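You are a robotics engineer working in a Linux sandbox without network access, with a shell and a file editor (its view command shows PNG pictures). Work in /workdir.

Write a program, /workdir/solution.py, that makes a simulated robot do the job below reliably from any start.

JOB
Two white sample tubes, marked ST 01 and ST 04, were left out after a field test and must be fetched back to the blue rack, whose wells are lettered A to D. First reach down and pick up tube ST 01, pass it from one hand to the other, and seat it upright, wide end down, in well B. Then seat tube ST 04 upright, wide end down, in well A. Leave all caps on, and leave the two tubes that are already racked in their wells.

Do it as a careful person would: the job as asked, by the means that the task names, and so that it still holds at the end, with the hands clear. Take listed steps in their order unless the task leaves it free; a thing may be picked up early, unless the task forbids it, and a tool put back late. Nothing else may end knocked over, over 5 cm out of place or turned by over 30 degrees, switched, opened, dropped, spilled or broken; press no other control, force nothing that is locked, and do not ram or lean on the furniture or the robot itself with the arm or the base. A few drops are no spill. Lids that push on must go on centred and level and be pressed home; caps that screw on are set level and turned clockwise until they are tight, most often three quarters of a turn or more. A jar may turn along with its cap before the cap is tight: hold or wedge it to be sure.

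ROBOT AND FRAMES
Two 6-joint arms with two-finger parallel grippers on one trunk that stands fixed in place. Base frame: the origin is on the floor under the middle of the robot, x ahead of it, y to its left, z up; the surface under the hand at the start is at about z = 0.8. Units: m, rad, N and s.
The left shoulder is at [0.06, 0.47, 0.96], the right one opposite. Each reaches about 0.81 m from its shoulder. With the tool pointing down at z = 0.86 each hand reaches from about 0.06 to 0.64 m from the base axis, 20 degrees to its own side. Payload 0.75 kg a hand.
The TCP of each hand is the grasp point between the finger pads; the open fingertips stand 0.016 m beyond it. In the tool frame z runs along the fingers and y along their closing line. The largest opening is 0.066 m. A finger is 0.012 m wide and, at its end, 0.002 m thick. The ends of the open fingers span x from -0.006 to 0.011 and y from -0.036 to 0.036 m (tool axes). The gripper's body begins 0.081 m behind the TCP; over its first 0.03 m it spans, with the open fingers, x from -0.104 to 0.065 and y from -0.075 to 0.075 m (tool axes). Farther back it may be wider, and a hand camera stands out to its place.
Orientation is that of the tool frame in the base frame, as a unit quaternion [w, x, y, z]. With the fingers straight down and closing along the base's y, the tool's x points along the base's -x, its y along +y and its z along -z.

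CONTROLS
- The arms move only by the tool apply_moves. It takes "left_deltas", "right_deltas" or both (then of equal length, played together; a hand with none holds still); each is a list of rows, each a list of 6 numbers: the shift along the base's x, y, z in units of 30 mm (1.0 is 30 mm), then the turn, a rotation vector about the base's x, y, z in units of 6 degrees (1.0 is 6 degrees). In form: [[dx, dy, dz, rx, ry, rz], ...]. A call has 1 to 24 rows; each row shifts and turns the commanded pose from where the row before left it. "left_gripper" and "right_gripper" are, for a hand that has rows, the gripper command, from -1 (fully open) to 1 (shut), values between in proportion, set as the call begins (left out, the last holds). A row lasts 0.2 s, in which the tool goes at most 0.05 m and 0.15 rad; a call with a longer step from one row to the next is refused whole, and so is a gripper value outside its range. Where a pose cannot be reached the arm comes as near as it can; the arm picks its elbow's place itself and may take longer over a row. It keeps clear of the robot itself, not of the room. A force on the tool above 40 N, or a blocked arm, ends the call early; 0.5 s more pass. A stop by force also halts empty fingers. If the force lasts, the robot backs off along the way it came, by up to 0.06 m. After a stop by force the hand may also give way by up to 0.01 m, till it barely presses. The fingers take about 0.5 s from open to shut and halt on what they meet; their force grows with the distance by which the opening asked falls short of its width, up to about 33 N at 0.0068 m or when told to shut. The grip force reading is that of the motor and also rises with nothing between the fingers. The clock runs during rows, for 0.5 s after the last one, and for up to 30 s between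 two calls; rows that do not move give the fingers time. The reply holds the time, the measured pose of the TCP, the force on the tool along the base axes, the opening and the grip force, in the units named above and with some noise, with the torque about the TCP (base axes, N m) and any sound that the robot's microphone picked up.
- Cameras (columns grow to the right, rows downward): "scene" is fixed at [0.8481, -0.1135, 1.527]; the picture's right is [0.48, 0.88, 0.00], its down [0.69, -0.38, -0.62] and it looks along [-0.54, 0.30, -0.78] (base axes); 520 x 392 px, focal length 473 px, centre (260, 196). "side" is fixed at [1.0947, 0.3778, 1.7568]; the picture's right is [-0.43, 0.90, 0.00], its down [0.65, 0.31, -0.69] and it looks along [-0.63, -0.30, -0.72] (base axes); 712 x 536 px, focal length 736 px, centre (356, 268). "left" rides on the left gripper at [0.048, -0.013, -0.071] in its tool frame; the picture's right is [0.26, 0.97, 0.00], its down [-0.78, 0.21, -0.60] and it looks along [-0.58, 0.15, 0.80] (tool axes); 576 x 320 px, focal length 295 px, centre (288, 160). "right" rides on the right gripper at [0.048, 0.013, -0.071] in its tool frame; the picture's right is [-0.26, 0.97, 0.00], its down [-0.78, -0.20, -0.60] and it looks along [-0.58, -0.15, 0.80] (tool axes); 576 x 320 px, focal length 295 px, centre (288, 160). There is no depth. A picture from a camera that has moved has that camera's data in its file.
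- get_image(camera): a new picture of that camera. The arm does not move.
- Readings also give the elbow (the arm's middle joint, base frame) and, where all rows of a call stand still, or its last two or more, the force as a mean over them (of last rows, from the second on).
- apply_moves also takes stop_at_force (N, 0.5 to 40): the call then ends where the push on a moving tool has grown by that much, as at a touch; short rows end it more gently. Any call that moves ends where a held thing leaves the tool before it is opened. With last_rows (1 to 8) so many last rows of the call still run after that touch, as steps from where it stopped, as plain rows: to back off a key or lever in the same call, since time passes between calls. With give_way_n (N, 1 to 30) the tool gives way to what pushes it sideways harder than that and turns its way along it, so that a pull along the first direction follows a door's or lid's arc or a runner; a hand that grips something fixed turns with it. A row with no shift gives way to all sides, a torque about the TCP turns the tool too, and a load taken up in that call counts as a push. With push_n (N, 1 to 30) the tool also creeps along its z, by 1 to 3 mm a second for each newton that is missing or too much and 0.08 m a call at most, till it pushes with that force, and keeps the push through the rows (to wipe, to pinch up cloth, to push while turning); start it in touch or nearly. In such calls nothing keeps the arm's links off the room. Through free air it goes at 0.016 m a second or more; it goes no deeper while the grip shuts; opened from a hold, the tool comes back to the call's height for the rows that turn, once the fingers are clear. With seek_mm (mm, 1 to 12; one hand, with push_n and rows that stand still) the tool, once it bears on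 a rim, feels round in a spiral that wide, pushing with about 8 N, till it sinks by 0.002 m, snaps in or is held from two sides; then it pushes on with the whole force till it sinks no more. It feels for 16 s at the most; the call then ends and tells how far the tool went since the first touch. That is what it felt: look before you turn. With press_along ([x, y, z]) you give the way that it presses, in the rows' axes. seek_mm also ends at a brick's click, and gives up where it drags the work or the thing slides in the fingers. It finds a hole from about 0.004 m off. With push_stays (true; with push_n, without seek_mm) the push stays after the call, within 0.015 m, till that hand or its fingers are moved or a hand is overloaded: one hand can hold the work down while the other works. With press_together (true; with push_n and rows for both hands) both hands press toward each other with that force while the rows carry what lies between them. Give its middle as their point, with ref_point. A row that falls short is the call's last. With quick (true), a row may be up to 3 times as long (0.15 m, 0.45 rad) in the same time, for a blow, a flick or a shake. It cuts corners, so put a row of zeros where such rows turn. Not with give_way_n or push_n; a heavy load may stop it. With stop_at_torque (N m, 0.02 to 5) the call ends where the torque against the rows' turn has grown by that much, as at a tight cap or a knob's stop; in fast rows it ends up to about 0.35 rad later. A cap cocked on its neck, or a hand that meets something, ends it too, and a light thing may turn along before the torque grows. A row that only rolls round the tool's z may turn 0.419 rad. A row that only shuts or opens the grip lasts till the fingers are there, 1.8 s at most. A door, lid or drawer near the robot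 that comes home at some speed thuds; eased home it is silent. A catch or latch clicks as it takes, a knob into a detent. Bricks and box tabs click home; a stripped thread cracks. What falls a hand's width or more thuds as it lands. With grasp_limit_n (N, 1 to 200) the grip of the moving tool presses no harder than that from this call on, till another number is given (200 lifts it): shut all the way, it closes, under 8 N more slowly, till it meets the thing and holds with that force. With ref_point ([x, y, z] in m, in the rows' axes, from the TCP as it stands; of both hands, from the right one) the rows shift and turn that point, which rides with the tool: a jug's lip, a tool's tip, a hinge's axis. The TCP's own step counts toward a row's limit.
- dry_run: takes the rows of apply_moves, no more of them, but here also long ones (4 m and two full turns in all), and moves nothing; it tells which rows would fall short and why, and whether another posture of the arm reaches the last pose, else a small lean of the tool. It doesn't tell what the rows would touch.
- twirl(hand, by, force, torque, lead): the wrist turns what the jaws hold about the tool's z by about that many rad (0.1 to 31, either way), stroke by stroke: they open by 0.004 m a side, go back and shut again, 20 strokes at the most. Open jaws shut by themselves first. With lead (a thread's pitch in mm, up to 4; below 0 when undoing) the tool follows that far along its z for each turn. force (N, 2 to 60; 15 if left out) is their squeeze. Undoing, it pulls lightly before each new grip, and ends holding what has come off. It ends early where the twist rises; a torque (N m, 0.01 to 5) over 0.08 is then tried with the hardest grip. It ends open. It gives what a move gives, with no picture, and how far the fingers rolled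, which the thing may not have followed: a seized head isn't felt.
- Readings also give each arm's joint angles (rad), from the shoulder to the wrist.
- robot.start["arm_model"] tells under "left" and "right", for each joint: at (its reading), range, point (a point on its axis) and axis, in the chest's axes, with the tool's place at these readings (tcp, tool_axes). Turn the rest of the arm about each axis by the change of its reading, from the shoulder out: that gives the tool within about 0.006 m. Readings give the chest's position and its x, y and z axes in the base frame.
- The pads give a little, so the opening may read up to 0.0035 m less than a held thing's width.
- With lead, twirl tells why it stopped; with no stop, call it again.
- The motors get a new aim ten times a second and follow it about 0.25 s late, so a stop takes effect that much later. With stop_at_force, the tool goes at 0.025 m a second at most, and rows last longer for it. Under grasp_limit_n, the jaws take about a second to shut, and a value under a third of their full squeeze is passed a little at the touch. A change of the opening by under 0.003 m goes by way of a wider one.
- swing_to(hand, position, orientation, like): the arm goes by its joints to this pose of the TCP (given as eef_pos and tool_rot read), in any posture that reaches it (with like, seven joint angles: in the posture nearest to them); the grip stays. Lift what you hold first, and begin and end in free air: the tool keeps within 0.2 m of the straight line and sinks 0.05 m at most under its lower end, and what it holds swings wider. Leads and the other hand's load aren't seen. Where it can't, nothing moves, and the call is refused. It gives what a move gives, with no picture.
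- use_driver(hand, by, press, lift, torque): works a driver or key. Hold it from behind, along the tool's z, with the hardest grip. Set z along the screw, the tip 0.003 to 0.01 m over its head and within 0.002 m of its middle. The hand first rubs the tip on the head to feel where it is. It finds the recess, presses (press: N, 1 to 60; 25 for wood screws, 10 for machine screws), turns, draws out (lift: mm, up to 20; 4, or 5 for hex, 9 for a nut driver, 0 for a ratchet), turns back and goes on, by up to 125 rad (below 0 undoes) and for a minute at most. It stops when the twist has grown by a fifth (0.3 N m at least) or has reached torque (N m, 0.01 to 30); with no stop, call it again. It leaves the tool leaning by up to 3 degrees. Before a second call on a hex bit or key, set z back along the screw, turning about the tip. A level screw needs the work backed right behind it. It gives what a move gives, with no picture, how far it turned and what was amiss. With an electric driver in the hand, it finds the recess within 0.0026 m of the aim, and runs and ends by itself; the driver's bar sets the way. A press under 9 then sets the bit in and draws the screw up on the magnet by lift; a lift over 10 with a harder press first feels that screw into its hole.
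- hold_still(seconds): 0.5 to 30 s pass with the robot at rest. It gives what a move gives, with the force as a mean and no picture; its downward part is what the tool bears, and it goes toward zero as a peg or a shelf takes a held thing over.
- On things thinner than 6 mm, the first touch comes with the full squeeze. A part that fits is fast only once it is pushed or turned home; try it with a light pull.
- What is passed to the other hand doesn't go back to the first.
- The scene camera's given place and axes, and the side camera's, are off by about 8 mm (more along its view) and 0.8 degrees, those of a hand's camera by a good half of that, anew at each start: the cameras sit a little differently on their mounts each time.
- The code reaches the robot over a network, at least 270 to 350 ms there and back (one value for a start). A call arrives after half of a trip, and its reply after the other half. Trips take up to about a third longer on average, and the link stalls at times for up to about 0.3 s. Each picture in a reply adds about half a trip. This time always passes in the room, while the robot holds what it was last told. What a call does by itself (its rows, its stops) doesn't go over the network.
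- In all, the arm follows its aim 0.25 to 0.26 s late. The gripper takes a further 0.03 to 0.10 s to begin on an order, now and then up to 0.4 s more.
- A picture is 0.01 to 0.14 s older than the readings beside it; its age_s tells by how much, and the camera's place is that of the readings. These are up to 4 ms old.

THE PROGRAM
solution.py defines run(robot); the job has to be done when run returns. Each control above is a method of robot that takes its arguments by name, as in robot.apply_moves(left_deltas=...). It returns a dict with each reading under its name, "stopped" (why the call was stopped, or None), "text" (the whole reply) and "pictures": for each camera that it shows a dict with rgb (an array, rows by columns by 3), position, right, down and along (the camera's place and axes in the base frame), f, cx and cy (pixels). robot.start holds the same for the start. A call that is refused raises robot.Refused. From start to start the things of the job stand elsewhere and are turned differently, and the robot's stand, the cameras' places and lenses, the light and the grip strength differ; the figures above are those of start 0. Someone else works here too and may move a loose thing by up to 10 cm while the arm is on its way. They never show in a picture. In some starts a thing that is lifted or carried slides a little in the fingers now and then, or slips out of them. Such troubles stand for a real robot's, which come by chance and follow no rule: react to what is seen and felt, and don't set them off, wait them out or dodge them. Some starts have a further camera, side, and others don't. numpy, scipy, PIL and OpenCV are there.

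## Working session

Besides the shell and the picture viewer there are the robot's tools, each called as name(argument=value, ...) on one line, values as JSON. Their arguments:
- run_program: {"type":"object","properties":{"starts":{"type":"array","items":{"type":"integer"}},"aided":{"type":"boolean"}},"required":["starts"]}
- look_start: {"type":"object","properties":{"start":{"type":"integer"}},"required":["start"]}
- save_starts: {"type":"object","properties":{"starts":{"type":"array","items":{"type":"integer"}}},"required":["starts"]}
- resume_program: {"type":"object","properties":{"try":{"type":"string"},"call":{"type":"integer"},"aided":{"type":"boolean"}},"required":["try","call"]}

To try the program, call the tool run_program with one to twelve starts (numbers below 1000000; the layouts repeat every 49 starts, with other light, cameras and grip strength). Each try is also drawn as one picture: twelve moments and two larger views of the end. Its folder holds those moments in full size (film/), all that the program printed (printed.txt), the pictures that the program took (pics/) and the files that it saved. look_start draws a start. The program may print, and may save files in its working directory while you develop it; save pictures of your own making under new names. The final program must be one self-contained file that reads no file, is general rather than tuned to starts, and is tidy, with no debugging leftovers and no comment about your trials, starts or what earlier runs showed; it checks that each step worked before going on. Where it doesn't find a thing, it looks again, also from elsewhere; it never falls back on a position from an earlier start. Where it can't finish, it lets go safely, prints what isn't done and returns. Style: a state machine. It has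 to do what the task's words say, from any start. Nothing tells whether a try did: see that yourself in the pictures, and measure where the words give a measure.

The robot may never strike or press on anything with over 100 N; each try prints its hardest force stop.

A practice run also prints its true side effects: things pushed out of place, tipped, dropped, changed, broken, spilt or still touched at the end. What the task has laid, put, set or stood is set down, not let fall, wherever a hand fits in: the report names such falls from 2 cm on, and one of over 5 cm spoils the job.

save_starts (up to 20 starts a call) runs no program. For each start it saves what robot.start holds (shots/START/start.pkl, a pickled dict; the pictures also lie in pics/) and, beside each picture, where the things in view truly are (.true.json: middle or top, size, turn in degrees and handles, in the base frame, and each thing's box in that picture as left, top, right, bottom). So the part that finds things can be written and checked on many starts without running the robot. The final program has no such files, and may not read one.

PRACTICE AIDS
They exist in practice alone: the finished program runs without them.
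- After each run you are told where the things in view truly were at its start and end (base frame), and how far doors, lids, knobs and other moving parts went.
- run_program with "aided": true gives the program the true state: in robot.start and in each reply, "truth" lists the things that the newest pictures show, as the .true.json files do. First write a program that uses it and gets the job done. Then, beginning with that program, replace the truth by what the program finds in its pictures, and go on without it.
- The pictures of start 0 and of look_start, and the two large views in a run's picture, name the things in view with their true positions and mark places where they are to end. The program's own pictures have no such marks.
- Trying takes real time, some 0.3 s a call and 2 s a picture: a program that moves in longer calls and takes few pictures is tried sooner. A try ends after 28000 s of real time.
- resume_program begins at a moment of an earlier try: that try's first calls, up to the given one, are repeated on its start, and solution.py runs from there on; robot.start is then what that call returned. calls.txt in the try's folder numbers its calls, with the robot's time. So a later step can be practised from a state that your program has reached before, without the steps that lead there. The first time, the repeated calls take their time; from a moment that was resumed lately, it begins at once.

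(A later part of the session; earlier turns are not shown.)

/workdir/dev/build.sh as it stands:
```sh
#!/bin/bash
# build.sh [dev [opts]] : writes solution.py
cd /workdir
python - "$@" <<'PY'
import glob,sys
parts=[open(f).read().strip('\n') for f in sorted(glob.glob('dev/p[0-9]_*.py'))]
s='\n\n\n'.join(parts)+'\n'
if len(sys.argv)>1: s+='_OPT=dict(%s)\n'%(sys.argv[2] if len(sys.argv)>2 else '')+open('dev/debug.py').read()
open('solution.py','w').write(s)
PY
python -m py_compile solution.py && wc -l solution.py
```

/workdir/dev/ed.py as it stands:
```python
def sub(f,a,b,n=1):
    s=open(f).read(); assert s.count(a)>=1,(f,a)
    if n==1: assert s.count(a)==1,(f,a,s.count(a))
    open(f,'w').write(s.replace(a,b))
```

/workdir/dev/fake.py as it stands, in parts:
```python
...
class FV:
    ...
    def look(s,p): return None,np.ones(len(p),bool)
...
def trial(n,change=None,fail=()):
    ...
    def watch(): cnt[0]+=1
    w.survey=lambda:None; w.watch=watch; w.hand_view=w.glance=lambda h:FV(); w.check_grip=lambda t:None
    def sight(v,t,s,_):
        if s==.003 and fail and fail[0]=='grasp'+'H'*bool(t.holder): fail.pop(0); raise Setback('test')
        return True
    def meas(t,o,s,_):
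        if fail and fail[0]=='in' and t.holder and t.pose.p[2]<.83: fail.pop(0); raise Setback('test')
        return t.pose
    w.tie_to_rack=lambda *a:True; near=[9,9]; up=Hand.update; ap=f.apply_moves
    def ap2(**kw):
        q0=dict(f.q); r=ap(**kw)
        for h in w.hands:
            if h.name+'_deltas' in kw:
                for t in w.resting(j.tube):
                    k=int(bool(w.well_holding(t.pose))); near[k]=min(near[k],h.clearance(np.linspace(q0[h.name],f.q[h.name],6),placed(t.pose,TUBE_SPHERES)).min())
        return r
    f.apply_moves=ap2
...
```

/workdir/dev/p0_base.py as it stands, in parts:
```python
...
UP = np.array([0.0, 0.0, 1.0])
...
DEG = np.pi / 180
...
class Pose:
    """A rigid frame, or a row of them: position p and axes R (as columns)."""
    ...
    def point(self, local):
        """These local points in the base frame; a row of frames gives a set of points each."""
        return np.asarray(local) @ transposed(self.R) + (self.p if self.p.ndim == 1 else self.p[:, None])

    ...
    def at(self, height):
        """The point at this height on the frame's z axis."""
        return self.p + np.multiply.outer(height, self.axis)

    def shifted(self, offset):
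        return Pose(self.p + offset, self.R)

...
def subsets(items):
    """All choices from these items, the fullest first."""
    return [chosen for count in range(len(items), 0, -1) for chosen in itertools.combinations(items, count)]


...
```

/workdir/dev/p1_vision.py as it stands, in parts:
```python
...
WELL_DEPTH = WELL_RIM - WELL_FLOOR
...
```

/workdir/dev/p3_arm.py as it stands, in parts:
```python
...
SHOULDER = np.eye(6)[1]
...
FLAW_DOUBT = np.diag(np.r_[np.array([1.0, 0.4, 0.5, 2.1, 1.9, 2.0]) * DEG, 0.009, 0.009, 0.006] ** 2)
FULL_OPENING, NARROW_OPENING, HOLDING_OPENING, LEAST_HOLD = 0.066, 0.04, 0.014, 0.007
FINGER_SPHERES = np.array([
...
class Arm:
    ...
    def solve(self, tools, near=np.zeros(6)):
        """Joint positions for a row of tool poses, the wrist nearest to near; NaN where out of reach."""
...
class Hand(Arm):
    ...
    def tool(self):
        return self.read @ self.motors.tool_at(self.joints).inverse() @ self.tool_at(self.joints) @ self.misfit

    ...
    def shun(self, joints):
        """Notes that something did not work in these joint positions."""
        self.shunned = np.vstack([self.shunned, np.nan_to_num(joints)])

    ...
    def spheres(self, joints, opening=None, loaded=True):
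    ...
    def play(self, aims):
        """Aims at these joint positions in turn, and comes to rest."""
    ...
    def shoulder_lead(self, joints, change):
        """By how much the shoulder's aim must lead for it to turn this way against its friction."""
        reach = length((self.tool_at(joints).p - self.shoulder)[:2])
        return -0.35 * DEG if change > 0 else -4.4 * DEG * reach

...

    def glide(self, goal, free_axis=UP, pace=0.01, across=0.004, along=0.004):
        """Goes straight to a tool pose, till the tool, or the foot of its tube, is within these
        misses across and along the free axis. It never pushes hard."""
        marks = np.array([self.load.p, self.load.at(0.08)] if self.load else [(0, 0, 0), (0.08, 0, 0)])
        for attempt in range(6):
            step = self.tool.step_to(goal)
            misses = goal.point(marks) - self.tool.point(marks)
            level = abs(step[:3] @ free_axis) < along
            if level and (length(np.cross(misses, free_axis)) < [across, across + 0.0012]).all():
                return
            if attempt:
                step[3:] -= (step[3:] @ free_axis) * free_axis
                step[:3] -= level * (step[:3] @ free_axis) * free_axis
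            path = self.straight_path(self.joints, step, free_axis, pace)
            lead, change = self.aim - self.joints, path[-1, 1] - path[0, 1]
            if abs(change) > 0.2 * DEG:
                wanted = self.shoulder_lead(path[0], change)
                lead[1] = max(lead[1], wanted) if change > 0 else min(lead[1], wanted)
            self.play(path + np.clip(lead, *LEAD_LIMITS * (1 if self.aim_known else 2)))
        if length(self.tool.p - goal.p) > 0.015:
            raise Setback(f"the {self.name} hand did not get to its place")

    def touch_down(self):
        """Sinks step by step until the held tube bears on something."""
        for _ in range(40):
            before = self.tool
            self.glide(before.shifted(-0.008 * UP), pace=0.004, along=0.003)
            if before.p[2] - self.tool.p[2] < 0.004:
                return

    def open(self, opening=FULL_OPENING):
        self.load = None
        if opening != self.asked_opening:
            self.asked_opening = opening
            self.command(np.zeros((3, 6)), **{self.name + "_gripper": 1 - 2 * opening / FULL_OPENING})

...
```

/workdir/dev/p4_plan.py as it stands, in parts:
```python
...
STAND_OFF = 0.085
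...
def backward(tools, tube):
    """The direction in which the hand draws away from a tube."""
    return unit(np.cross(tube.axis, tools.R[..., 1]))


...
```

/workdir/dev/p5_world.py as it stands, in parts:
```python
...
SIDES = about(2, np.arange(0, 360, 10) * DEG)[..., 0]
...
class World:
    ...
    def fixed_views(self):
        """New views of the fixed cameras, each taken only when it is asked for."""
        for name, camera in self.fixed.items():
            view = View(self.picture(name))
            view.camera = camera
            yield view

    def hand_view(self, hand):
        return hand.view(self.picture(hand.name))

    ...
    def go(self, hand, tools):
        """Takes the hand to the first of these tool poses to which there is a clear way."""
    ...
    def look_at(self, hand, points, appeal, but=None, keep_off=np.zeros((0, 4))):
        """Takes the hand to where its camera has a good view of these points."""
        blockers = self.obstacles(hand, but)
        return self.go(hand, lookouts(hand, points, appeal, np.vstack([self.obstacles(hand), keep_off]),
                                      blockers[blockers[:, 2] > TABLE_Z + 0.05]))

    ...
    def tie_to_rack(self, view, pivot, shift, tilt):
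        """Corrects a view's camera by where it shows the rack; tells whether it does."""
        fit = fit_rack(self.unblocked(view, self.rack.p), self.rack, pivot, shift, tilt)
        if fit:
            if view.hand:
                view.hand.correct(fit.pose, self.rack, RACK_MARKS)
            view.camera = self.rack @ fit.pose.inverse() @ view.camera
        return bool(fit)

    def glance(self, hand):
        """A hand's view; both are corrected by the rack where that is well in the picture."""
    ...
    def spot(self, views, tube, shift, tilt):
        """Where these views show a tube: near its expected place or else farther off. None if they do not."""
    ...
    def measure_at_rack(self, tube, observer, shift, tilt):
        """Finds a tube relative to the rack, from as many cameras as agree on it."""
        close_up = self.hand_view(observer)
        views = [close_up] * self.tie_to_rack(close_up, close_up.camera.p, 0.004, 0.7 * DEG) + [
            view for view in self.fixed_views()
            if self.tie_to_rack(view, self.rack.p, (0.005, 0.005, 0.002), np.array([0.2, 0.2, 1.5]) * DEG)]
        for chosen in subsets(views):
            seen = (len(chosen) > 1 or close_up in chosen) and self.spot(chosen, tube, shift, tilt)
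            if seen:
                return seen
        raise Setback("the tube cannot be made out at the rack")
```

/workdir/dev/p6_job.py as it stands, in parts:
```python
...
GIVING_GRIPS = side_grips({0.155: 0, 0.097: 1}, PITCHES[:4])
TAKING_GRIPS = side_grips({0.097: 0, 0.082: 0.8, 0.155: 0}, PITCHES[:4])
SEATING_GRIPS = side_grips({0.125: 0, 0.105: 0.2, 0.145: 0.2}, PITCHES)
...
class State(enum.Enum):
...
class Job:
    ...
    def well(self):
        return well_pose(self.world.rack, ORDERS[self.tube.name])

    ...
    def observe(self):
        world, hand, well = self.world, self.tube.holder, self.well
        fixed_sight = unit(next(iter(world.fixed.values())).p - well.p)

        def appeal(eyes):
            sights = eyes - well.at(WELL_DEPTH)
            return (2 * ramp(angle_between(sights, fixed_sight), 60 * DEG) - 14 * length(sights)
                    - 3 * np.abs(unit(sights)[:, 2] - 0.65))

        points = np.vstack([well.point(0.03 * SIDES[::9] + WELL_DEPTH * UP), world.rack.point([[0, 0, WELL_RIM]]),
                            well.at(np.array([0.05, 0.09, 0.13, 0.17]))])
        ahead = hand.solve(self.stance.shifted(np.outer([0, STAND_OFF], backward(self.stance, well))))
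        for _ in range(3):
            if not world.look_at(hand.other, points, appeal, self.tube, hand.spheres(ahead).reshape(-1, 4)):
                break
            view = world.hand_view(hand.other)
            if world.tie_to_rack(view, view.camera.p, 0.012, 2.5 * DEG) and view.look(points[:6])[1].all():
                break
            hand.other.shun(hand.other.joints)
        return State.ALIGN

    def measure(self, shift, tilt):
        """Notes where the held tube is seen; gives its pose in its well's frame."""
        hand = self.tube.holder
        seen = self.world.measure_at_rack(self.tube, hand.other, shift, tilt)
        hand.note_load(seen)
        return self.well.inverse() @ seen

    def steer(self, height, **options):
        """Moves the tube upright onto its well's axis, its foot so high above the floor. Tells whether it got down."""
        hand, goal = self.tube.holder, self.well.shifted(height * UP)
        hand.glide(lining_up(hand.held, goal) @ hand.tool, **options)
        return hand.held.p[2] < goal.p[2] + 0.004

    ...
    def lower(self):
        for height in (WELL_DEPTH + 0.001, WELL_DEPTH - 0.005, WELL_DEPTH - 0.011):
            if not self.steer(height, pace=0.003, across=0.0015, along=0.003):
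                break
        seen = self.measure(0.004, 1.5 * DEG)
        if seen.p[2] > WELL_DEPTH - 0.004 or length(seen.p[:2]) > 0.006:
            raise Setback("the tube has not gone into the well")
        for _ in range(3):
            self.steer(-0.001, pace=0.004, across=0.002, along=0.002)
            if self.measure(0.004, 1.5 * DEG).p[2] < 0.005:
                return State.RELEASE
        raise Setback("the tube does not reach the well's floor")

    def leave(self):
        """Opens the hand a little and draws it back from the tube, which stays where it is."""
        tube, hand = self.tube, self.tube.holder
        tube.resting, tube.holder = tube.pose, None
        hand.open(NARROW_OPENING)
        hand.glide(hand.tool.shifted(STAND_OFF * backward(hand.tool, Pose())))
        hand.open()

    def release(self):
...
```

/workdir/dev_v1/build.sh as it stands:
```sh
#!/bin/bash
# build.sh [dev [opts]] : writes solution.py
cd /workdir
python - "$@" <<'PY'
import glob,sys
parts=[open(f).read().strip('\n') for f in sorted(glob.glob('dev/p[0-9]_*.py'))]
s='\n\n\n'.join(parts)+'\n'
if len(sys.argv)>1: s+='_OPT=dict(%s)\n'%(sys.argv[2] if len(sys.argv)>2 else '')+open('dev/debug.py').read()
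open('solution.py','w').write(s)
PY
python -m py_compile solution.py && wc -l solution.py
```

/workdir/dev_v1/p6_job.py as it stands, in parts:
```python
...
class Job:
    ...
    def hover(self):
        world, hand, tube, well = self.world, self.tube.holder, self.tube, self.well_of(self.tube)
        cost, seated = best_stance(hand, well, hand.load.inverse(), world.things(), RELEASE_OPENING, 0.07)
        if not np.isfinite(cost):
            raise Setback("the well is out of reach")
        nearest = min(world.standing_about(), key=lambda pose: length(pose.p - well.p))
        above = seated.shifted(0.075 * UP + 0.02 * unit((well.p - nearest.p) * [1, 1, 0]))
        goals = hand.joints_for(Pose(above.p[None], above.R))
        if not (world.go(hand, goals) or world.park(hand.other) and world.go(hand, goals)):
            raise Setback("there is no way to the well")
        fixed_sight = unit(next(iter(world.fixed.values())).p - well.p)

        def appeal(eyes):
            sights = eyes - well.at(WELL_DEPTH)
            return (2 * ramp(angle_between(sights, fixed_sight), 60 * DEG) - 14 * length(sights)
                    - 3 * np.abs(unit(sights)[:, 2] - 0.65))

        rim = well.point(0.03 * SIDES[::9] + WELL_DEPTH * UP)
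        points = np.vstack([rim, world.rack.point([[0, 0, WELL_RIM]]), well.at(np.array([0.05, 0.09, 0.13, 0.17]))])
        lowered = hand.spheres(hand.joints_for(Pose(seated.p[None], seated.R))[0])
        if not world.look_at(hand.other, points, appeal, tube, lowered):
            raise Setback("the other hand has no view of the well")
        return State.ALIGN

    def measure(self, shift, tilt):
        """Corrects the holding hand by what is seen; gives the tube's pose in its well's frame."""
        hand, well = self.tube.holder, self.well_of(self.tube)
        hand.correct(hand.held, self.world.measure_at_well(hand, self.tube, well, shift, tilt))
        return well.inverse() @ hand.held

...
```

```bash
cd /workdir/dev; python - <<'EOF'
from ed import sub
sub('p3_arm.py','= 0.066, 0.04, 0.014','= 0.066, 0.05, 0.014')
sub('p6_job.py','{0.097: 0, 0.082: 0.8, 0.155: 0}','{0.097: 0, 0.089: 0.4, 0.155: 0}')
sub('p3_arm.py','along=0.004):','along=0.004, attempts=6):')
sub('p3_arm.py','for attempt in range(6):','for attempt in range(attempts):')
sub('p3_arm.py','pace=0.004, along=0.003)','pace=0.004, along=0.003, attempts=2)')
sub('p3_arm.py','''    def open(self, opening''','''    def relax(self):
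        """Aims at where the arm is, so that it does not spring away when it lets go."""
        lead = (self.shoulder_lead(self.joints, 1) + self.shoulder_lead(self.joints, -1)) / 2
        self.play((self.joints + SHOULDER * lead)[None])

    def open(self, opening''')
sub('p6_job.py','''        tube.resting, tube.holder = tube.pose, None
        hand.open(NARROW_OPENING)
        hand.glide(hand.tool.shifted(STAND_OFF * backward(hand.tool, Pose())))
        hand.open()
''','''        hand.relax()
        tube.resting, tube.holder, centred = tube.pose, None, hand.tool
        hand.open(NARROW_OPENING)
        hand.glide(centred.shifted(0.008 * UP), across=0.003)
        hand.glide(centred.shifted(0.012 * UP + STAND_OFF * backward(centred, Pose())))
        hand.open()
''')
sub('p6_job.py','''            self.steer(-0.001, pace=0.004, across=0.002, along=0.002)
            if self.measure(0.004, 1.5 * DEG).p[2] < 0.005:''','''            self.steer(0.001, pace=0.004, across=0.003, along=0.003, attempts=3)
            if self.measure(0.004, 1.5 * DEG).p[2] < 0.005:''')
# observer
sub('p5_world.py','''        """Corrects a view's camera by where it shows the rack; tells whether it does."""''','''        """Corrects a view's camera by where it shows the rack; tells how many of the rack's edges it shows."""''')
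sub('p5_world.py','''        return bool(fit)

    def glance''','''        return fit.found if fit else 0

    def glance''')
sub('p5_world.py','''        views = [close_up] * self.tie_to_rack(close_up, close_up.camera.p, 0.004, 0.7 * DEG) + [
            view for view in self.fixed_views()
            if self.tie_to_rack(view, self.rack.p, (0.005, 0.005, 0.002), np.array([0.2, 0.2, 1.5]) * DEG)]
        for chosen in subsets(views):
            seen = (len(chosen) > 1 or close_up in chosen) and self.spot(chosen, tube, shift, tilt)
''','''        tied = self.tie_to_rack(close_up, close_up.camera.p, 0.004, 0.7 * DEG)
        views = [view for view in self.fixed_views()
                 if self.tie_to_rack(view, self.rack.p, (0.005, 0.005, 0.002), np.array([0.2, 0.2, 1.5]) * DEG)]
        for chosen in subsets([close_up] + views):
            seen = (len(chosen) > 1 or tied and close_up in chosen) and self.spot(chosen, tube, shift, tilt)
''')
s=open('p6_job.py').read()
a=s.index('        points = np.vstack([well.point(0.03'); b=s.index('        return State.ALIGN')
s=s[:a]+'''        rim = well.point(0.03 * SIDES[::9] + WELL_DEPTH * UP)
        points = np.vstack([rim, well.at(np.array([0.05, 0.11, 0.14, 0.17])),
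                            world.rack.point([(x, y, 0.015) for x in (-0.035, 0.035) for y in (0, 0.11)])])
        ahead = hand.spheres(hand.solve(self.stance.shifted(np.outer([0, STAND_OFF], backward(self.stance, well)))))
        for least in (50, 40, 30, 19):
            if not world.look_at(hand.other, points, appeal, self.tube, ahead.reshape(-1, 4)):
                break
            view = world.hand_view(hand.other)
            if world.tie_to_rack(view, view.camera.p, 0.012, 2.5 * DEG) >= least and view.look(rim)[1].all():
                break
            hand.other.shun(hand.other.joints)
'''+s[b:]
open('p6_job.py','w').write(s)
sub('fake.py','w.tie_to_rack=lambda *a:True','w.tie_to_rack=lambda *a:99')
EOF
grep -h -A12 "== OBSERVE" ../runs/01[12]*/log.txt | grep "rack [lr]" | awk '{print $5 $6}' | tr '\n' ' '
(python fake.py 'range(0,49,4)' > f0.txt 2>&1 &) ; python fake.py 'range(1,49,4)' > f1.txt 2>&1; sleep 8; cat f0.txt f1.txt | sort -n | sed 's/ q3 [-0-9]* q4 [-0-9]*//g; s/ z[01]\.[0-9]*//g; s/ rows [0-9]* w[0-9]*//' | cut -c1-200
```

```text
(58,64, (58,72, (76,105, (75,108, (60,83, (59,84, (26,36, None (45,59, (62,79, (42,52, None (62,83, (64,84, None (36,41, (53,74, (53,72, (55,62, (53,61, (44,60, (43,55, (53,61, (50,57, (44,57, (42,57, (61,75, (56,73, (72,93, (66,91, (50,68, (49,67, (56,73, (65,83, (44,60, (45,60, (65,83, (66,82, (58,75, (55,74, (86,105, (84,105, (60,78, (54,74, (57,70, (59,72, (59,77, (60,77, 0  6s dq 0.11 fs0 near 39 18 l h157 p22 c121 | r h91 p22 c22 | S c23 st0.51 obs az107 el34 d0.39 | l h127 p22 c98 | S c38 st0.55 obs az-152 el49 d0.30 
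1  7s dq 0.10 fs0 near 47 18 l h157 p22 c98 | r h91 p22 c22 | S c23 st0.51 obs az98 el34 d0.35 | l h126 p29 c111 | S c37 st0.55 obs az-162 el46 d0.30 
4  6s dq 0.11 fs0 near 61 19 l h157 p22 c99 | r h91 p15 c28 | S c23 st0.54 obs az94 el31 d0.39 | l h126 p29 c111 | S c37 st0.55 obs az-144 el46 d0.31 
5  5s dq 0.10 fs0 near 67 18 l h157 p15 c68 | r h91 p15 c28 | S c23 st0.55 obs az112 el43 d0.39 | l h127 p15 c85 | S c33 st0.56 obs az-171 el45 d0.33 
8  6s dq 0.11 fs0 near 54 19 l h157 p15 c63 | r h91 p22 c23 | S c23 st0.54 obs az85 el35 d0.36 | l h126 p29 c111 | S c37 st0.55 obs az-165 el46 d0.29 
9  6s dq 0.11 fs0 near 54 19 l h157 p15 c54 | r h91 p22 c24 | S c23 st0.54 obs az85 el38 d0.35 | l h126 p29 c111 | S c37 st0.55 obs az-148 el48 d0.31 
12  6s dq 0.09 fs0 near 60 19 l h157 p22 c79 | r h91 p22 c22 | S c23 st0.54 obs az88 el36 d0.38 | l h127 p22 c98 | S c38 st0.55 obs az-172 el45 d0.30 
13  6s dq 0.10 fs0 near 32 12 l h157 p15 c115 | r h91 p15 c28 | S c17 st0.46 obs az107 el39 d0.33 | l h127 p22 c98 | S c38 st0.55 obs az-163 el48 d0.31 
16  8s dq 0.12 fs0 near 31 12 l h99 p22 c70 | r h157 p15 c17 | S c17 st0.47 obs az112 el33 d0.36 | l h127 p22 c95 | S c38 st0.55 obs az-143 el45 d0.31 
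17  8s dq 0.11 fs0 near 41 14 l h157 p22 c101 | r h91 p22 c22 | S c18 st0.48 obs az98 el41 d0.36 | l h127 p22 c98 | S c38 st0.55 obs az-161 el44 d0.29 
20  6s dq 0.11 fs0 near 40 17 l h157 p22 c57 | r h91 p15 c28 | S c22 st0.49 obs az98 el34 d0.39 | l h127 p22 c98 | S c38 st0.55 obs az-156 el46 d0.32 
21  9s dq 0.11 fs0 near 45 18 l h157 p22 c54 | r h91 p15 c28 | S c23 st0.55 obs az86 el42 d0.32 | l h126 p29 c111 | S c40 st0.54 obs az-174 el44 d0.33 
24  7s dq 0.10 fs0 near 38 17 l h156 p29 c141 | r h91 p22 c22 | S c22 st0.54 obs az111 el41 d0.35 | l h126 p29 c111 | S c40 st0.54 obs az-139 el47 d0.31 
25  8s dq 0.10 fs0 near 45 18 l h157 p22 c50 | r h91 p22 c23 | S c23 st0.54 obs az119 el43 d0.38 | l h128 p8 c73 | S c34 st0.56 obs az-139 el47 d0.31 
28  8s dq 0.11 fs0 near 50 16 l h157 p15 c89 | r h91 p15 c28 | S c21 st0.55 obs az121 el48 d0.38 | l h126 p29 c111 | S c34 st0.55 obs az-143 el44 d0.31 
29  5s dq 0.12 fs0 near 52 20 l h157 p22 c63 | r h91 p22 c22 | S c24 st0.55 obs az117 el37 d0.39 | l h128 p8 c73 | S c25 st0.56 obs az-143 el44 d0.31 
32  6s dq 0.11 fs0 near 42 18 l h157 p22 c128 | r h91 p22 c22 | S c23 st0.52 obs az102 el29 d0.40 | l h127 p22 c98 | S c38 st0.55 obs az-141 el46 d0.31 
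33  9s dq 0.11 fs0 near 60 16 l h157 p22 c115 | r h91 p15 c28 | S c21 st0.55 obs az124 el42 d0.36 | l h127 p22 c98 | S c35 st0.55 obs az-148 el45 d0.31 
36  7s dq 0.10 fs0 near 45 19 l h157 p22 c126 | r h91 p22 c23 | S c23 st0.54 obs az88 el35 d0.36 | l h126 p29 c111 | S c37 st0.55 obs az-147 el45 d0.30 
37  10s dq 0.12 fs0 near 40 16 l h157 p15 c115 | r h91 p15 c28 | S c21 st0.51 obs az116 el40 d0.37 | l h128 p8 c73 | S c34 st0.56 obs az-164 el41 d0.30 
40  6s dq 0.11 fs0 near 51 18 l h157 p22 c119 | r h91 p22 c22 | S c23 st0.54 obs az100 el37 d0.40 | l h127 p15 c85 | S c33 st0.56 obs az-147 el42 d0.31 
41  7s dq 0.11 fs0 near 29 16 l h99 p22 c70 | r h157 p22 c16 | S c20 st0.53 obs az95 el40 d0.34 | l h127 p22 c98 | S c40 st0.55 obs az-164 el45 d0.29 
44  7s dq 0.11 fs0 near 67 18 l h156 p29 c135 | r h91 p15 c27 | S c23 st0.55 obs az95 el35 d0.36 | l h126 p36 c111 | S c40 st0.54 obs az-140 el48 d0.33 
45  8s dq 0.10 fs0 near 55 18 l h157 p22 c113 | r h91 p22 c22 | S c23 st0.55 obs az90 el41 d0.35 | l h127 p22 c98 | S c40 st0.55 obs az-151 el46 d0.30 
48  8s dq 0.11 fs0 near 38 19 l h157 p22 c128 | r h91 p22 c22 | S c23 st0.54 obs az98 el35 d0.34 | l h127 p22 c98 | S c38 st0.55 obs az-169 el45 d0.30 
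```

```bash
cd /workdir/dev; sed -i 's/= 0.066, 0.05, 0.014/= 0.066, 0.046, 0.014/' p3_arm.py; ./build.sh dev; rm -rf ../runs/00* ../runs/010*
```

```text
2004 solution.py
```

run_program(starts=[14,26,27,28,29,30,31,32,33,34], aided=true)

```text
start 14: the program ran to its end; ended at 342 s after 223 calls; force stops 0; side effects: none; picture: runs/013_start14/film.png
truly, at the start (base frame, m): sample tube middle [0.61, 0.195, 0.895], turned -163.0 degrees; rack well B top [0.534, -0.082, 0.808], turned -90.0 degrees; sample tube middle [0.437, 0.048, 0.895], turned 19.0 degrees; rack well A top [0.534, -0.016, 0.808], turned -90.0 degrees; tube cap middle [0.437, 0.048, 0.986], turned 19.0 degrees; tube cap middle [0.534, -0.148, 0.995], turned -80.0 degrees; tube cap middle [0.534, -0.214, 0.995], turned -105.0 degrees; sample tube middle [0.534, -0.148, 0.903], turned -80.0 degrees; sample tube middle [0.534, -0.214, 0.903], turned -105.0 degrees; tube cap middle [0.61, 0.195, 0.986], turned -163.0 degrees; blue tube rack middle [0.53, -0.115, 0.819], turned -90.0 degrees; crust crumb middle [0.505, 0.209, 0.804], turned -71.0 degrees; crust crumb middle [0.519, 0.237, 0.804], turned -37.0 degrees; crust crumb middle [0.555, 0.197, 0.803], turned 88.0 degrees; crust crumb middle [0.564, 0.212, 0.803], turned 82.0 degrees; crust crumb middle [0.584, 0.248, 0.804], turned 28.0 degrees
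truly, at the end (base frame, m): sample tube middle [0.534, -0.08, 0.903], turned 43.0 degrees; rack well B top [0.534, -0.082, 0.808], turned -90.0 degrees; sample tube middle [0.532, -0.016, 0.903], turned -17.0 degrees; rack well A top [0.534, -0.016, 0.808], turned -90.0 degrees; tube cap middle [0.534, -0.214, 0.995], turned -105.0 degrees; tube cap middle [0.534, -0.148, 0.995], turned -80.0 degrees; sample tube middle [0.534, -0.214, 0.903], turned -105.0 degrees; tube cap middle [0.534, -0.08, 0.995], turned 43.0 degrees; sample tube middle [0.534, -0.148, 0.903], turned -80.0 degrees; crust crumb middle [0.519, 0.237, 0.804], turned -37.0 degrees; crust crumb middle [0.505, 0.209, 0.804], turned -71.0 degrees; grey rock core middle [0.545, -0.551, 0.809], turned -90.0 degrees; brown rock core middle [0.545, -0.591, 0.809], turned -90.0 degrees; crust crumb middle [0.584, 0.248, 0.804], turned 28.0 degrees; white core tray middle [0.545, -0.59, 0.806], turned -90.0 degrees; tube cap middle [0.532, -0.016, 0.995], turned -17.0 degrees
Both tubes are seated in their wells.

start 26: the program ran to its end; ended at 325 s after 214 calls; force stops 0; side effects: none; picture: runs/013_start26/film.png
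truly, at the start (base frame, m): sample tube middle [0.525, 0.319, 0.895], turned -173.0 degrees; rack well B top [0.534, -0.082, 0.808], turned -90.0 degrees; sample tube middle [0.387, 0.104, 0.895], turned -132.0 degrees; rack well A top [0.534, -0.016, 0.808], turned -90.0 degrees; tube cap middle [0.387, 0.104, 0.986], turned -132.0 degrees; tube cap middle [0.534, -0.148, 0.995], turned -80.0 degrees; tube cap middle [0.534, -0.214, 0.995], turned -105.0 degrees; sample tube middle [0.534, -0.148, 0.903], turned -80.0 degrees; gravel stone middle [0.487, 0.776, 0.805], turned 44.0 degrees; pebble middle [0.496, 0.813, 0.804], turned -47.0 degrees; gravel stone middle [0.497, 0.789, 0.803], turned -33.0 degrees; sample tube middle [0.534, -0.214, 0.903], turned -105.0 degrees; gravel stone middle [0.493, 0.839, 0.805], turned -20.0 degrees; gravel stone middle [0.486, 0.866, 0.804], turned 48.0 degrees; blue tube rack middle [0.53, -0.115, 0.819], turned -90.0 degrees; pebble middle [0.517, 0.793, 0.804], turned -64.0 degrees
truly, at the end (base frame, m): sample tube middle [0.534, -0.083, 0.903], turned 7.0 degrees; rack well B top [0.534, -0.082, 0.808], turned -90.0 degrees; sample tube middle [0.534, -0.017, 0.903], turned -160.0 degrees; rack well A top [0.534, -0.016, 0.808], turned -90.0 degrees; tube cap middle [0.534, -0.214, 0.995], turned -105.0 degrees; tube cap middle [0.534, -0.148, 0.995], turned -80.0 degrees; sample tube middle [0.534, -0.214, 0.903], turned -105.0 degrees; tube cap middle [0.534, -0.083, 0.995], turned 7.0 degrees; crust crumb middle [0.557, 0.365, 0.804], turned -38.0 degrees; crust crumb middle [0.554, 0.321, 0.804], turned 0.0 degrees; sample tube middle [0.534, -0.148, 0.903], turned -80.0 degrees; crust crumb middle [0.519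, 0.237, 0.804], turned -37.0 degrees; grey rock core middle [0.545, -0.551, 0.809], turned -90.0 degrees; crust crumb middle [0.566, 0.543, 0.804], turned -83.0 degrees; crust crumb middle [0.584, 0.248, 0.804], turned 28.0 degrees; brown rock core middle [0.545, -0.591, 0.809], turned -90.0 degrees
truly, parts that move: vent valve turns from 0 (shut) to 90 (open) degrees: 0 at the start, 0 to 0 on the way, 0 at the end
Both tubes are seated in their wells.

start 27: the program ran to its end; ended at 329 s after 211 calls; force stops 0; side effects: none; picture: runs/013_start27/film.png
truly, at the start (base frame, m): sample tube middle [0.594, 0.365, 0.895], turned -4.0 degrees; rack well B top [0.534, -0.032, 0.808], turned -90.0 degrees; sample tube middle [0.396, 0.169, 0.895], turned -144.0 degrees; rack well A top [0.534, 0.034, 0.808], turned -90.0 degrees; tube cap middle [0.534, -0.098, 0.995], turned -80.0 degrees; tube cap middle [0.396, 0.169, 0.986], turned -144.0 degrees; tube cap middle [0.534, -0.164, 0.995], turned -105.0 degrees; tube cap middle [0.594, 0.365, 0.986], turned -4.0 degrees; sample tube middle [0.534, -0.098, 0.903], turned -80.0 degrees; sample tube middle [0.534, -0.164, 0.903], turned -105.0 degrees; blue tube rack middle [0.53, -0.065, 0.819], turned -90.0 degrees; crust crumb middle [0.554, 0.371, 0.804], turned 0.0 degrees; crust crumb middle [0.557, 0.415, 0.804], turned -38.0 degrees; crust crumb middle [0.519, 0.287, 0.804], turned -37.0 degrees; crust crumb middle [0.505, 0.259, 0.804], turned -71.0 degrees; crust crumb middle [0.573, 0.49, 0.803], turned -72.0 degrees
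truly, at the end (base frame, m): sample tube middle [0.534, -0.031, 0.903], turned -172.0 degrees; rack well B top [0.534, -0.032, 0.808], turned -90.0 degrees; sample tube middle [0.535, 0.033, 0.903], turned 168.0 degrees; rack well A top [0.534, 0.034, 0.808], turned -90.0 degrees; tube cap middle [0.534, -0.164, 0.995], turned -105.0 degrees; tube cap middle [0.534, -0.098, 0.995], turned -80.0 degrees; sample tube middle [0.534, -0.164, 0.903], turned -105.0 degrees; crust crumb middle [0.519, 0.287, 0.804], turned -37.0 degrees; crust crumb middle [0.505, 0.259, 0.804], turned -71.0 degrees; crust crumb middle [0.554, 0.371, 0.804], turned 0.0 degrees; grey rock core middle [0.545, -0.501, 0.809], turned -90.0 degrees; crust crumb middle [0.557, 0.415, 0.804], turned -38.0 degrees; brown rock core middle [0.545, -0.541, 0.809], turned -90.0 degrees; white core tray middle [0.545, -0.54, 0.806], turned -90.0 degrees; crust crumb middle [0.564, 0.262, 0.803], turned 82.0 degrees; crust crumb middle [0.555, 0.247, 0.803], turned 88.0 degrees
Both tubes are seated in their wells.

start 28: the program ran to its end; ended at 354 s after 231 calls; force stops 0; side effects: none; picture: runs/013_start28/film.png
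truly, at the start (base frame, m): sample tube middle [0.679, 0.244, 0.895], turned -26.0 degrees; rack well B top [0.584, -0.032, 0.808], turned -90.0 degrees; sample tube middle [0.444, 0.193, 0.895], turned 99.0 degrees; rack well A top [0.584, 0.034, 0.808], turned -90.0 degrees; tube cap middle [0.444, 0.193, 0.986], turned 99.0 degrees; crust crumb middle [0.569, 0.287, 0.804], turned -37.0 degrees; crust crumb middle [0.604, 0.371, 0.804], turned 0.0 degrees; tube cap middle [0.679, 0.244, 0.986], turned -26.0 degrees; crust crumb middle [0.555, 0.259, 0.804], turned -71.0 degrees; crust crumb middle [0.607, 0.415, 0.804], turned -38.0 degrees; crust crumb middle [0.634, 0.298, 0.804], turned 28.0 degrees; crust crumb middle [0.614, 0.262, 0.803], turned 82.0 degrees; crust crumb middle [0.605, 0.247, 0.803], turned 88.0 degrees; crust crumb middle [0.623, 0.49, 0.803], turned -72.0 degrees; tube cap middle [0.584, -0.098, 0.995], turned -80.0 degrees; tube cap middle [0.584, -0.164, 0.995], turned -105.0 degrees
truly, at the end (base frame, m): sample tube middle [0.584, -0.032, 0.903], turned 174.0 degrees; rack well B top [0.583, -0.032, 0.808], turned -90.0 degrees; sample tube middle [0.582, 0.035, 0.903], turned 51.0 degrees; rack well A top [0.583, 0.034, 0.808], turned -90.0 degrees; tube cap middle [0.584, -0.164, 0.995], turned -105.0 degrees; tube cap middle [0.584, -0.098, 0.995], turned -80.0 degrees; crust crumb middle [0.569, 0.287, 0.804], turned -37.0 degrees; crust crumb middle [0.555, 0.259, 0.804], turned -71.0 degrees; sample tube middle [0.584, -0.164, 0.903], turned -105.0 degrees; grey rock core middle [0.595, -0.501, 0.809], turned -90.0 degrees; brown rock core middle [0.595, -0.541, 0.809], turned -90.0 degrees; white core tray middle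 [0.595, -0.54, 0.806], turned -90.0 degrees; crust crumb middle [0.605, 0.247, 0.803], turned 88.0 degrees; crust crumb middle [0.614, 0.262, 0.803], turned 82.0 degrees; tube cap middle [0.582, 0.035, 0.995], turned 51.0 degrees; crust crumb middle [0.634, 0.298, 0.804], turned 28.0 degrees
truly, parts that move: tester power switch turns from 0 (shut) to 18 (open) degrees: -0 at the start, -0 to -0 on the way, -0 at the end
Both tubes are seated in their wells.

start 29: the program ran to its end; ended at 344 s after 221 calls; force stops 0; side effects: none; picture: runs/013_start29/film.png
truly, at the start (base frame, m): sample tube middle [0.57, 0.232, 0.895], turned 12.0 degrees; rack well B top [0.584, -0.132, 0.808], turned -90.0 degrees; sample tube middle [0.402, 0.137, 0.895], turned -174.0 degrees; rack well A top [0.584, -0.066, 0.808], turned -90.0 degrees; tube cap middle [0.402, 0.137, 0.986], turned -174.0 degrees; tube cap middle [0.57, 0.232, 0.986], turned 12.0 degrees; tube cap middle [0.584, -0.198, 0.995], turned -80.0 degrees; tube cap middle [0.584, -0.264, 0.995], turned -105.0 degrees; sample tube middle [0.584, -0.198, 0.903], turned -80.0 degrees; sample tube middle [0.584, -0.264, 0.903], turned -105.0 degrees; crust crumb middle [0.607, 0.315, 0.804], turned -38.0 degrees; blue tube rack middle [0.58, -0.165, 0.819], turned -90.0 degrees; crust crumb middle [0.604, 0.271, 0.804], turned 0.0 degrees; crust crumb middle [0.569, 0.187, 0.804], turned -37.0 degrees; crust crumb middle [0.555, 0.159, 0.804], turned -71.0 degrees; crust crumb middle [0.634, 0.198, 0.804], turned 28.0 degrees
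truly, at the end (base frame, m): sample tube middle [0.583, -0.132, 0.903], turned -162.0 degrees; rack well B top [0.584, -0.132, 0.808], turned -90.0 degrees; sample tube middle [0.585, -0.065, 0.903], turned 160.0 degrees; rack well A top [0.584, -0.066, 0.808], turned -90.0 degrees; tube cap middle [0.584, -0.264, 0.995], turned -105.0 degrees; tube cap middle [0.584, -0.198, 0.995], turned -80.0 degrees; sample tube middle [0.584, -0.264, 0.903], turned -105.0 degrees; tube cap middle [0.583, -0.132, 0.995], turned -162.0 degrees; sample tube middle [0.584, -0.198, 0.903], turned -80.0 degrees; crust crumb middle [0.607, 0.315, 0.804], turned -38.0 degrees; tube cap middle [0.585, -0.065, 0.995], turned 160.0 degrees; crust crumb middle [0.604, 0.271, 0.804], turned 0.0 degrees; crust crumb middle [0.569, 0.187, 0.804], turned -37.0 degrees; crust crumb middle [0.638, 0.507, 0.804], turned -90.0 degrees; crust crumb middle [0.555, 0.159, 0.804], turned -71.0 degrees; grey rock core middle [0.595, -0.601, 0.809], turned -90.0 degrees
Both tubes are seated in their wells.

start 30: the program ran to its end; ended at 395 s after 251 calls; force stops 0; side effects: none; picture: runs/013_start30/film.png
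truly, at the start (base frame, m): sample tube middle [0.63, 0.161, 0.895], turned -41.0 degrees; rack well B top [0.584, -0.082, 0.808], turned -90.0 degrees; sample tube middle [0.415, 0.081, 0.895], turned -115.0 degrees; rack well A top [0.584, -0.016, 0.808], turned -90.0 degrees; tube cap middle [0.415, 0.081, 0.986], turned -115.0 degrees; tube cap middle [0.584, -0.148, 0.995], turned -80.0 degrees; tube cap middle [0.584, -0.214, 0.995], turned -105.0 degrees; sample tube middle [0.584, -0.148, 0.903], turned -80.0 degrees; tube cap middle [0.63, 0.161, 0.986], turned -41.0 degrees; sample tube middle [0.584, -0.214, 0.903], turned -105.0 degrees; blue tube rack middle [0.58, -0.115, 0.819], turned -90.0 degrees; crust crumb middle [0.555, 0.209, 0.804], turned -71.0 degrees; crust crumb middle [0.569, 0.237, 0.804], turned -37.0 degrees; crust crumb middle [0.604, 0.321, 0.804], turned 0.0 degrees; crust crumb middle [0.634, 0.248, 0.804], turned 28.0 degrees; crust crumb middle [0.607, 0.365, 0.804], turned -38.0 degrees
truly, at the end (base frame, m): sample tube middle [0.585, -0.081, 0.903], turned 149.0 degrees; rack well B top [0.584, -0.082, 0.808], turned -90.0 degrees; sample tube middle [0.584, -0.017, 0.903], turned -143.0 degrees; rack well A top [0.584, -0.016, 0.808], turned -90.0 degrees; tube cap middle [0.584, -0.214, 0.995], turned -105.0 degrees; tube cap middle [0.584, -0.148, 0.995], turned -80.0 degrees; sample tube middle [0.584, -0.214, 0.903], turned -105.0 degrees; tube cap middle [0.585, -0.081, 0.995], turned 149.0 degrees; crust crumb middle [0.607, 0.365, 0.804], turned -38.0 degrees; sample tube middle [0.584, -0.148, 0.903], turned -80.0 degrees; crust crumb middle [0.569, 0.237, 0.804], turned -37.0 degrees; grey rock core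 middle [0.595, -0.551, 0.809], turned -90.0 degrees; brown rock core middle [0.595, -0.591, 0.809], turned -90.0 degrees
truly, parts that move: tester power switch turns from 0 (shut) to 18 (open) degrees: -0 at the start, -0 to -0 on the way, -0 at the end
Could not lower the tube into its well: the tube has not gone into the well
Both tubes are seated in their wells.

start 31: the program ran to its end; ended at 336 s after 206 calls; force stops 0; side effects: none; picture: runs/013_start31/film.png
truly, at the start (base frame, m): sample tube middle [0.493, 0.281, 0.895], turned -125.0 degrees; rack well B top [0.534, -0.082, 0.808], turned -90.0 degrees; sample tube middle [0.274, 0.144, 0.895], turned -43.0 degrees; rack well A top [0.534, -0.016, 0.808], turned -90.0 degrees; tube cap middle [0.493, 0.281, 0.986], turned -125.0 degrees; tube cap middle [0.274, 0.144, 0.986], turned -43.0 degrees; tube cap middle [0.534, -0.148, 0.995], turned -80.0 degrees; tube cap middle [0.534, -0.214, 0.995], turned -105.0 degrees; crust crumb middle [0.519, 0.237, 0.804], turned -37.0 degrees; crust crumb middle [0.505, 0.209, 0.804], turned -71.0 degrees; sample tube middle [0.534, -0.148, 0.903], turned -80.0 degrees; crust crumb middle [0.554, 0.321, 0.804], turned 0.0 degrees; crust crumb middle [0.555, 0.197, 0.803], turned 88.0 degrees; crust crumb middle [0.557, 0.365, 0.804], turned -38.0 degrees; crust crumb middle [0.564, 0.212, 0.803], turned 82.0 degrees; crust crumb middle [0.584, 0.248, 0.804], turned 28.0 degrees
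truly, at the end (base frame, m): sample tube middle [0.534, -0.08, 0.903], turned 62.0 degrees; rack well B top [0.534, -0.082, 0.808], turned -90.0 degrees; sample tube middle [0.534, -0.015, 0.903], turned 33.0 degrees; rack well A top [0.534, -0.016, 0.808], turned -90.0 degrees; tube cap middle [0.534, -0.214, 0.995], turned -105.0 degrees; tube cap middle [0.534, -0.148, 0.995], turned -80.0 degrees; sample tube middle [0.534, -0.214, 0.903], turned -105.0 degrees; tube cap middle [0.534, -0.08, 0.995], turned 62.0 degrees; sample tube middle [0.534, -0.148, 0.903], turned -80.0 degrees; crust crumb middle [0.519, 0.237, 0.804], turned -37.0 degrees; crust crumb middle [0.505, 0.209, 0.804], turned -71.0 degrees; grey rock core middle [0.545, -0.551, 0.809], turned -90.0 degrees; crust crumb middle [0.584, 0.248, 0.804], turned 28.0 degrees; brown rock core middle [0.545, -0.591, 0.809], turned -90.0 degrees; crust crumb middle [0.564, 0.212, 0.803], turned 82.0 degrees; tube cap middle [0.534, -0.015, 0.995], turned 33.0 degrees
truly, parts that move: tester power switch turns from 0 (shut) to 18 (open) degrees: -0 at the start, -0 to -0 on the way, -0 at the end
Both tubes are seated in their wells.

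start 32: the program ran to its end; ended at 326 s after 210 calls; force stops 0; side effects: none; picture: runs/013_start32/film.png
truly, at the start (base frame, m): sample tube middle [0.592, 0.305, 0.895], turned 66.0 degrees; rack well B top [0.534, -0.082, 0.808], turned -90.0 degrees; sample tube middle [0.425, 0.087, 0.895], turned 75.0 degrees; rack well A top [0.534, -0.016, 0.808], turned -90.0 degrees; tube cap middle [0.425, 0.087, 0.986], turned 75.0 degrees; tube cap middle [0.534, -0.148, 0.995], turned -80.0 degrees; sample tube middle [0.534, -0.148, 0.903], turned -80.0 degrees; tube cap middle [0.534, -0.214, 0.995], turned -105.0 degrees; blue tube rack middle [0.53, -0.115, 0.819], turned -90.0 degrees; sample tube middle [0.534, -0.214, 0.903], turned -105.0 degrees; gravel stone middle [0.487, 0.776, 0.805], turned 44.0 degrees; pebble middle [0.496, 0.813, 0.804], turned -47.0 degrees; gravel stone middle [0.497, 0.789, 0.803], turned -33.0 degrees; gravel stone middle [0.493, 0.839, 0.805], turned -20.0 degrees; gravel stone middle [0.486, 0.866, 0.804], turned 48.0 degrees; pebble middle [0.517, 0.793, 0.804], turned -64.0 degrees
truly, at the end (base frame, m): sample tube middle [0.535, -0.084, 0.903], turned -107.0 degrees; rack well B top [0.534, -0.082, 0.808], turned -90.0 degrees; sample tube middle [0.533, -0.017, 0.903], turned 34.0 degrees; rack well A top [0.534, -0.016, 0.808], turned -90.0 degrees; tube cap middle [0.534, -0.214, 0.995], turned -105.0 degrees; tube cap middle [0.534, -0.148, 0.995], turned -80.0 degrees; sample tube middle [0.534, -0.214, 0.903], turned -105.0 degrees; tube cap middle [0.535, -0.084, 0.995], turned -107.0 degrees; crust crumb middle [0.557, 0.365, 0.804], turned -38.0 degrees; sample tube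 middle [0.534, -0.148, 0.903], turned -80.0 degrees; crust crumb middle [0.519, 0.237, 0.804], turned -37.0 degrees; grey rock core middle [0.545, -0.551, 0.809], turned -90.0 degrees; crust crumb middle [0.584, 0.248, 0.804], turned 28.0 degrees; brown rock core middle [0.545, -0.591, 0.809], turned -90.0 degrees; white core tray middle [0.545, -0.59, 0.806], turned -90.0 degrees; tube cap middle [0.533, -0.017, 0.995], turned 34.0 degrees
Both tubes are seated in their wells.

start 33: the program ran to its end; ended at 359 s after 241 calls; force stops 0; side effects: none; picture: runs/013_start33/film.png
truly, at the start (base frame, m): sample tube middle [0.555, 0.364, 0.895], turned -47.0 degrees; rack well B top [0.584, -0.032, 0.808], turned -90.0 degrees; sample tube middle [0.424, 0.301, 0.895], turned 55.0 degrees; rack well A top [0.584, 0.034, 0.808], turned -90.0 degrees; tube cap middle [0.424, 0.301, 0.986], turned 55.0 degrees; tube cap middle [0.584, -0.098, 0.995], turned -80.0 degrees; sample tube middle [0.584, -0.098, 0.903], turned -80.0 degrees; tube cap middle [0.584, -0.164, 0.995], turned -105.0 degrees; tube cap middle [0.555, 0.364, 0.986], turned -47.0 degrees; sample tube middle [0.584, -0.164, 0.903], turned -105.0 degrees; blue tube rack middle [0.58, -0.065, 0.819], turned -90.0 degrees; crust crumb middle [0.555, 0.259, 0.804], turned -71.0 degrees; crust crumb middle [0.569, 0.287, 0.804], turned -37.0 degrees; crust crumb middle [0.727, 0.091, 0.803], turned 41.0 degrees; crust crumb middle [0.685, 0.209, 0.801], turned 26.0 degrees
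truly, at the end (base frame, m): sample tube middle [0.585, -0.032, 0.903], turned -127.0 degrees; rack well B top [0.584, -0.032, 0.808], turned -90.0 degrees; sample tube middle [0.582, 0.035, 0.903], turned 120.0 degrees; rack well A top [0.583, 0.034, 0.808], turned -90.0 degrees; tube cap middle [0.584, -0.164, 0.995], turned -105.0 degrees; tube cap middle [0.584, -0.098, 0.995], turned -80.0 degrees; crust crumb middle [0.569, 0.287, 0.804], turned -37.0 degrees; sample tube middle [0.584, -0.164, 0.903], turned -105.0 degrees; crust crumb middle [0.555, 0.259, 0.804], turned -71.0 degrees; grey rock core middle [0.595, -0.501, 0.809], turned -90.0 degrees; brown rock core middle [0.595, -0.541, 0.809], turned -90.0 degrees; white core tray middle [0.595, -0.54, 0.806], turned -90.0 degrees; crust crumb middle [0.605, 0.247, 0.803], turned 88.0 degrees; crust crumb middle [0.614, 0.262, 0.803], turned 82.0 degrees; cream rock core middle [0.595, -0.581, 0.809], turned -90.0 degrees; crust crumb middle [0.634, 0.298, 0.804], turned 28.0 degrees
truly, parts that move: tester power switch turns from 0 (shut) to 18 (open) degrees: -0 at the start, -0 to -0 on the way, -0 at the end; green test button slides from 0 (shut) to 4 (open) mm: -0 at the start, -0 to -0 on the way, -0 at the end
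Both tubes are seated in their wells.

start 34: the program ran to its end; ended at 380 s after 247 calls; force stops 0; side effects: none; picture: runs/013_start34/film.png
truly, at the start (base frame, m): sample tube middle [0.547, 0.328, 0.895], turned 107.0 degrees; rack well B top [0.584, -0.082, 0.808], turned -90.0 degrees; sample tube middle [0.455, 0.124, 0.895], turned -165.0 degrees; rack well A top [0.584, -0.016, 0.808], turned -90.0 degrees; tube cap middle [0.455, 0.124, 0.986], turned -165.0 degrees; tube cap middle [0.584, -0.148, 0.995], turned -80.0 degrees; tube cap middle [0.584, -0.214, 0.995], turned -105.0 degrees; sample tube middle [0.584, -0.148, 0.903], turned -80.0 degrees; sample tube middle [0.584, -0.214, 0.903], turned -105.0 degrees; blue tube rack middle [0.58, -0.115, 0.819], turned -90.0 degrees; gravel stone middle [0.537, 0.776, 0.805], turned 44.0 degrees; pebble middle [0.546, 0.813, 0.804], turned -47.0 degrees; gravel stone middle [0.543, 0.839, 0.805], turned -20.0 degrees; gravel stone middle [0.536, 0.866, 0.804], turned 48.0 degrees; pebble middle [0.554, 0.86, 0.804], turned -50.0 degrees; gravel stone middle [0.539, 0.912, 0.809], turned -40.0 degrees
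truly, at the end (base frame, m): sample tube middle [0.584, -0.082, 0.903], turned -61.0 degrees; rack well B top [0.584, -0.082, 0.808], turned -90.0 degrees; sample tube middle [0.583, -0.017, 0.903], turned 167.0 degrees; rack well A top [0.584, -0.016, 0.808], turned -90.0 degrees; tube cap middle [0.584, -0.214, 0.995], turned -105.0 degrees; tube cap middle [0.584, -0.148, 0.995], turned -80.0 degrees; sample tube middle [0.584, -0.214, 0.903], turned -105.0 degrees; tube cap middle [0.584, -0.082, 0.995], turned -61.0 degrees; sample tube middle [0.584, -0.148, 0.903], turned -80.0 degrees; crust crumb middle [0.607, 0.365, 0.804], turned -38.0 degrees; grey rock core middle [0.595, -0.551, 0.809], turned -90.0 degrees; brown rock core middle [0.595, -0.591, 0.809], turned -90.0 degrees; tube cap middle [0.583, -0.017, 0.995], turned 167.0 degrees; white core tray middle [0.595, -0.59, 0.806], turned -90.0 degrees
truly, parts that move: tester power switch turns from 0 (shut) to 18 (open) degrees: -0 at the start, -0 to -0 on the way, -0 at the end; green test button slides from 0 (shut) to 4 (open) mm: -0 at the start, -0 to -0 on the way, -0 at the end; vent valve turns from 0 (shut) to 90 (open) degrees: 0 at the start, 0 to 0 on the way, 0 at the end
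Both tubes are seated in their wells.
```

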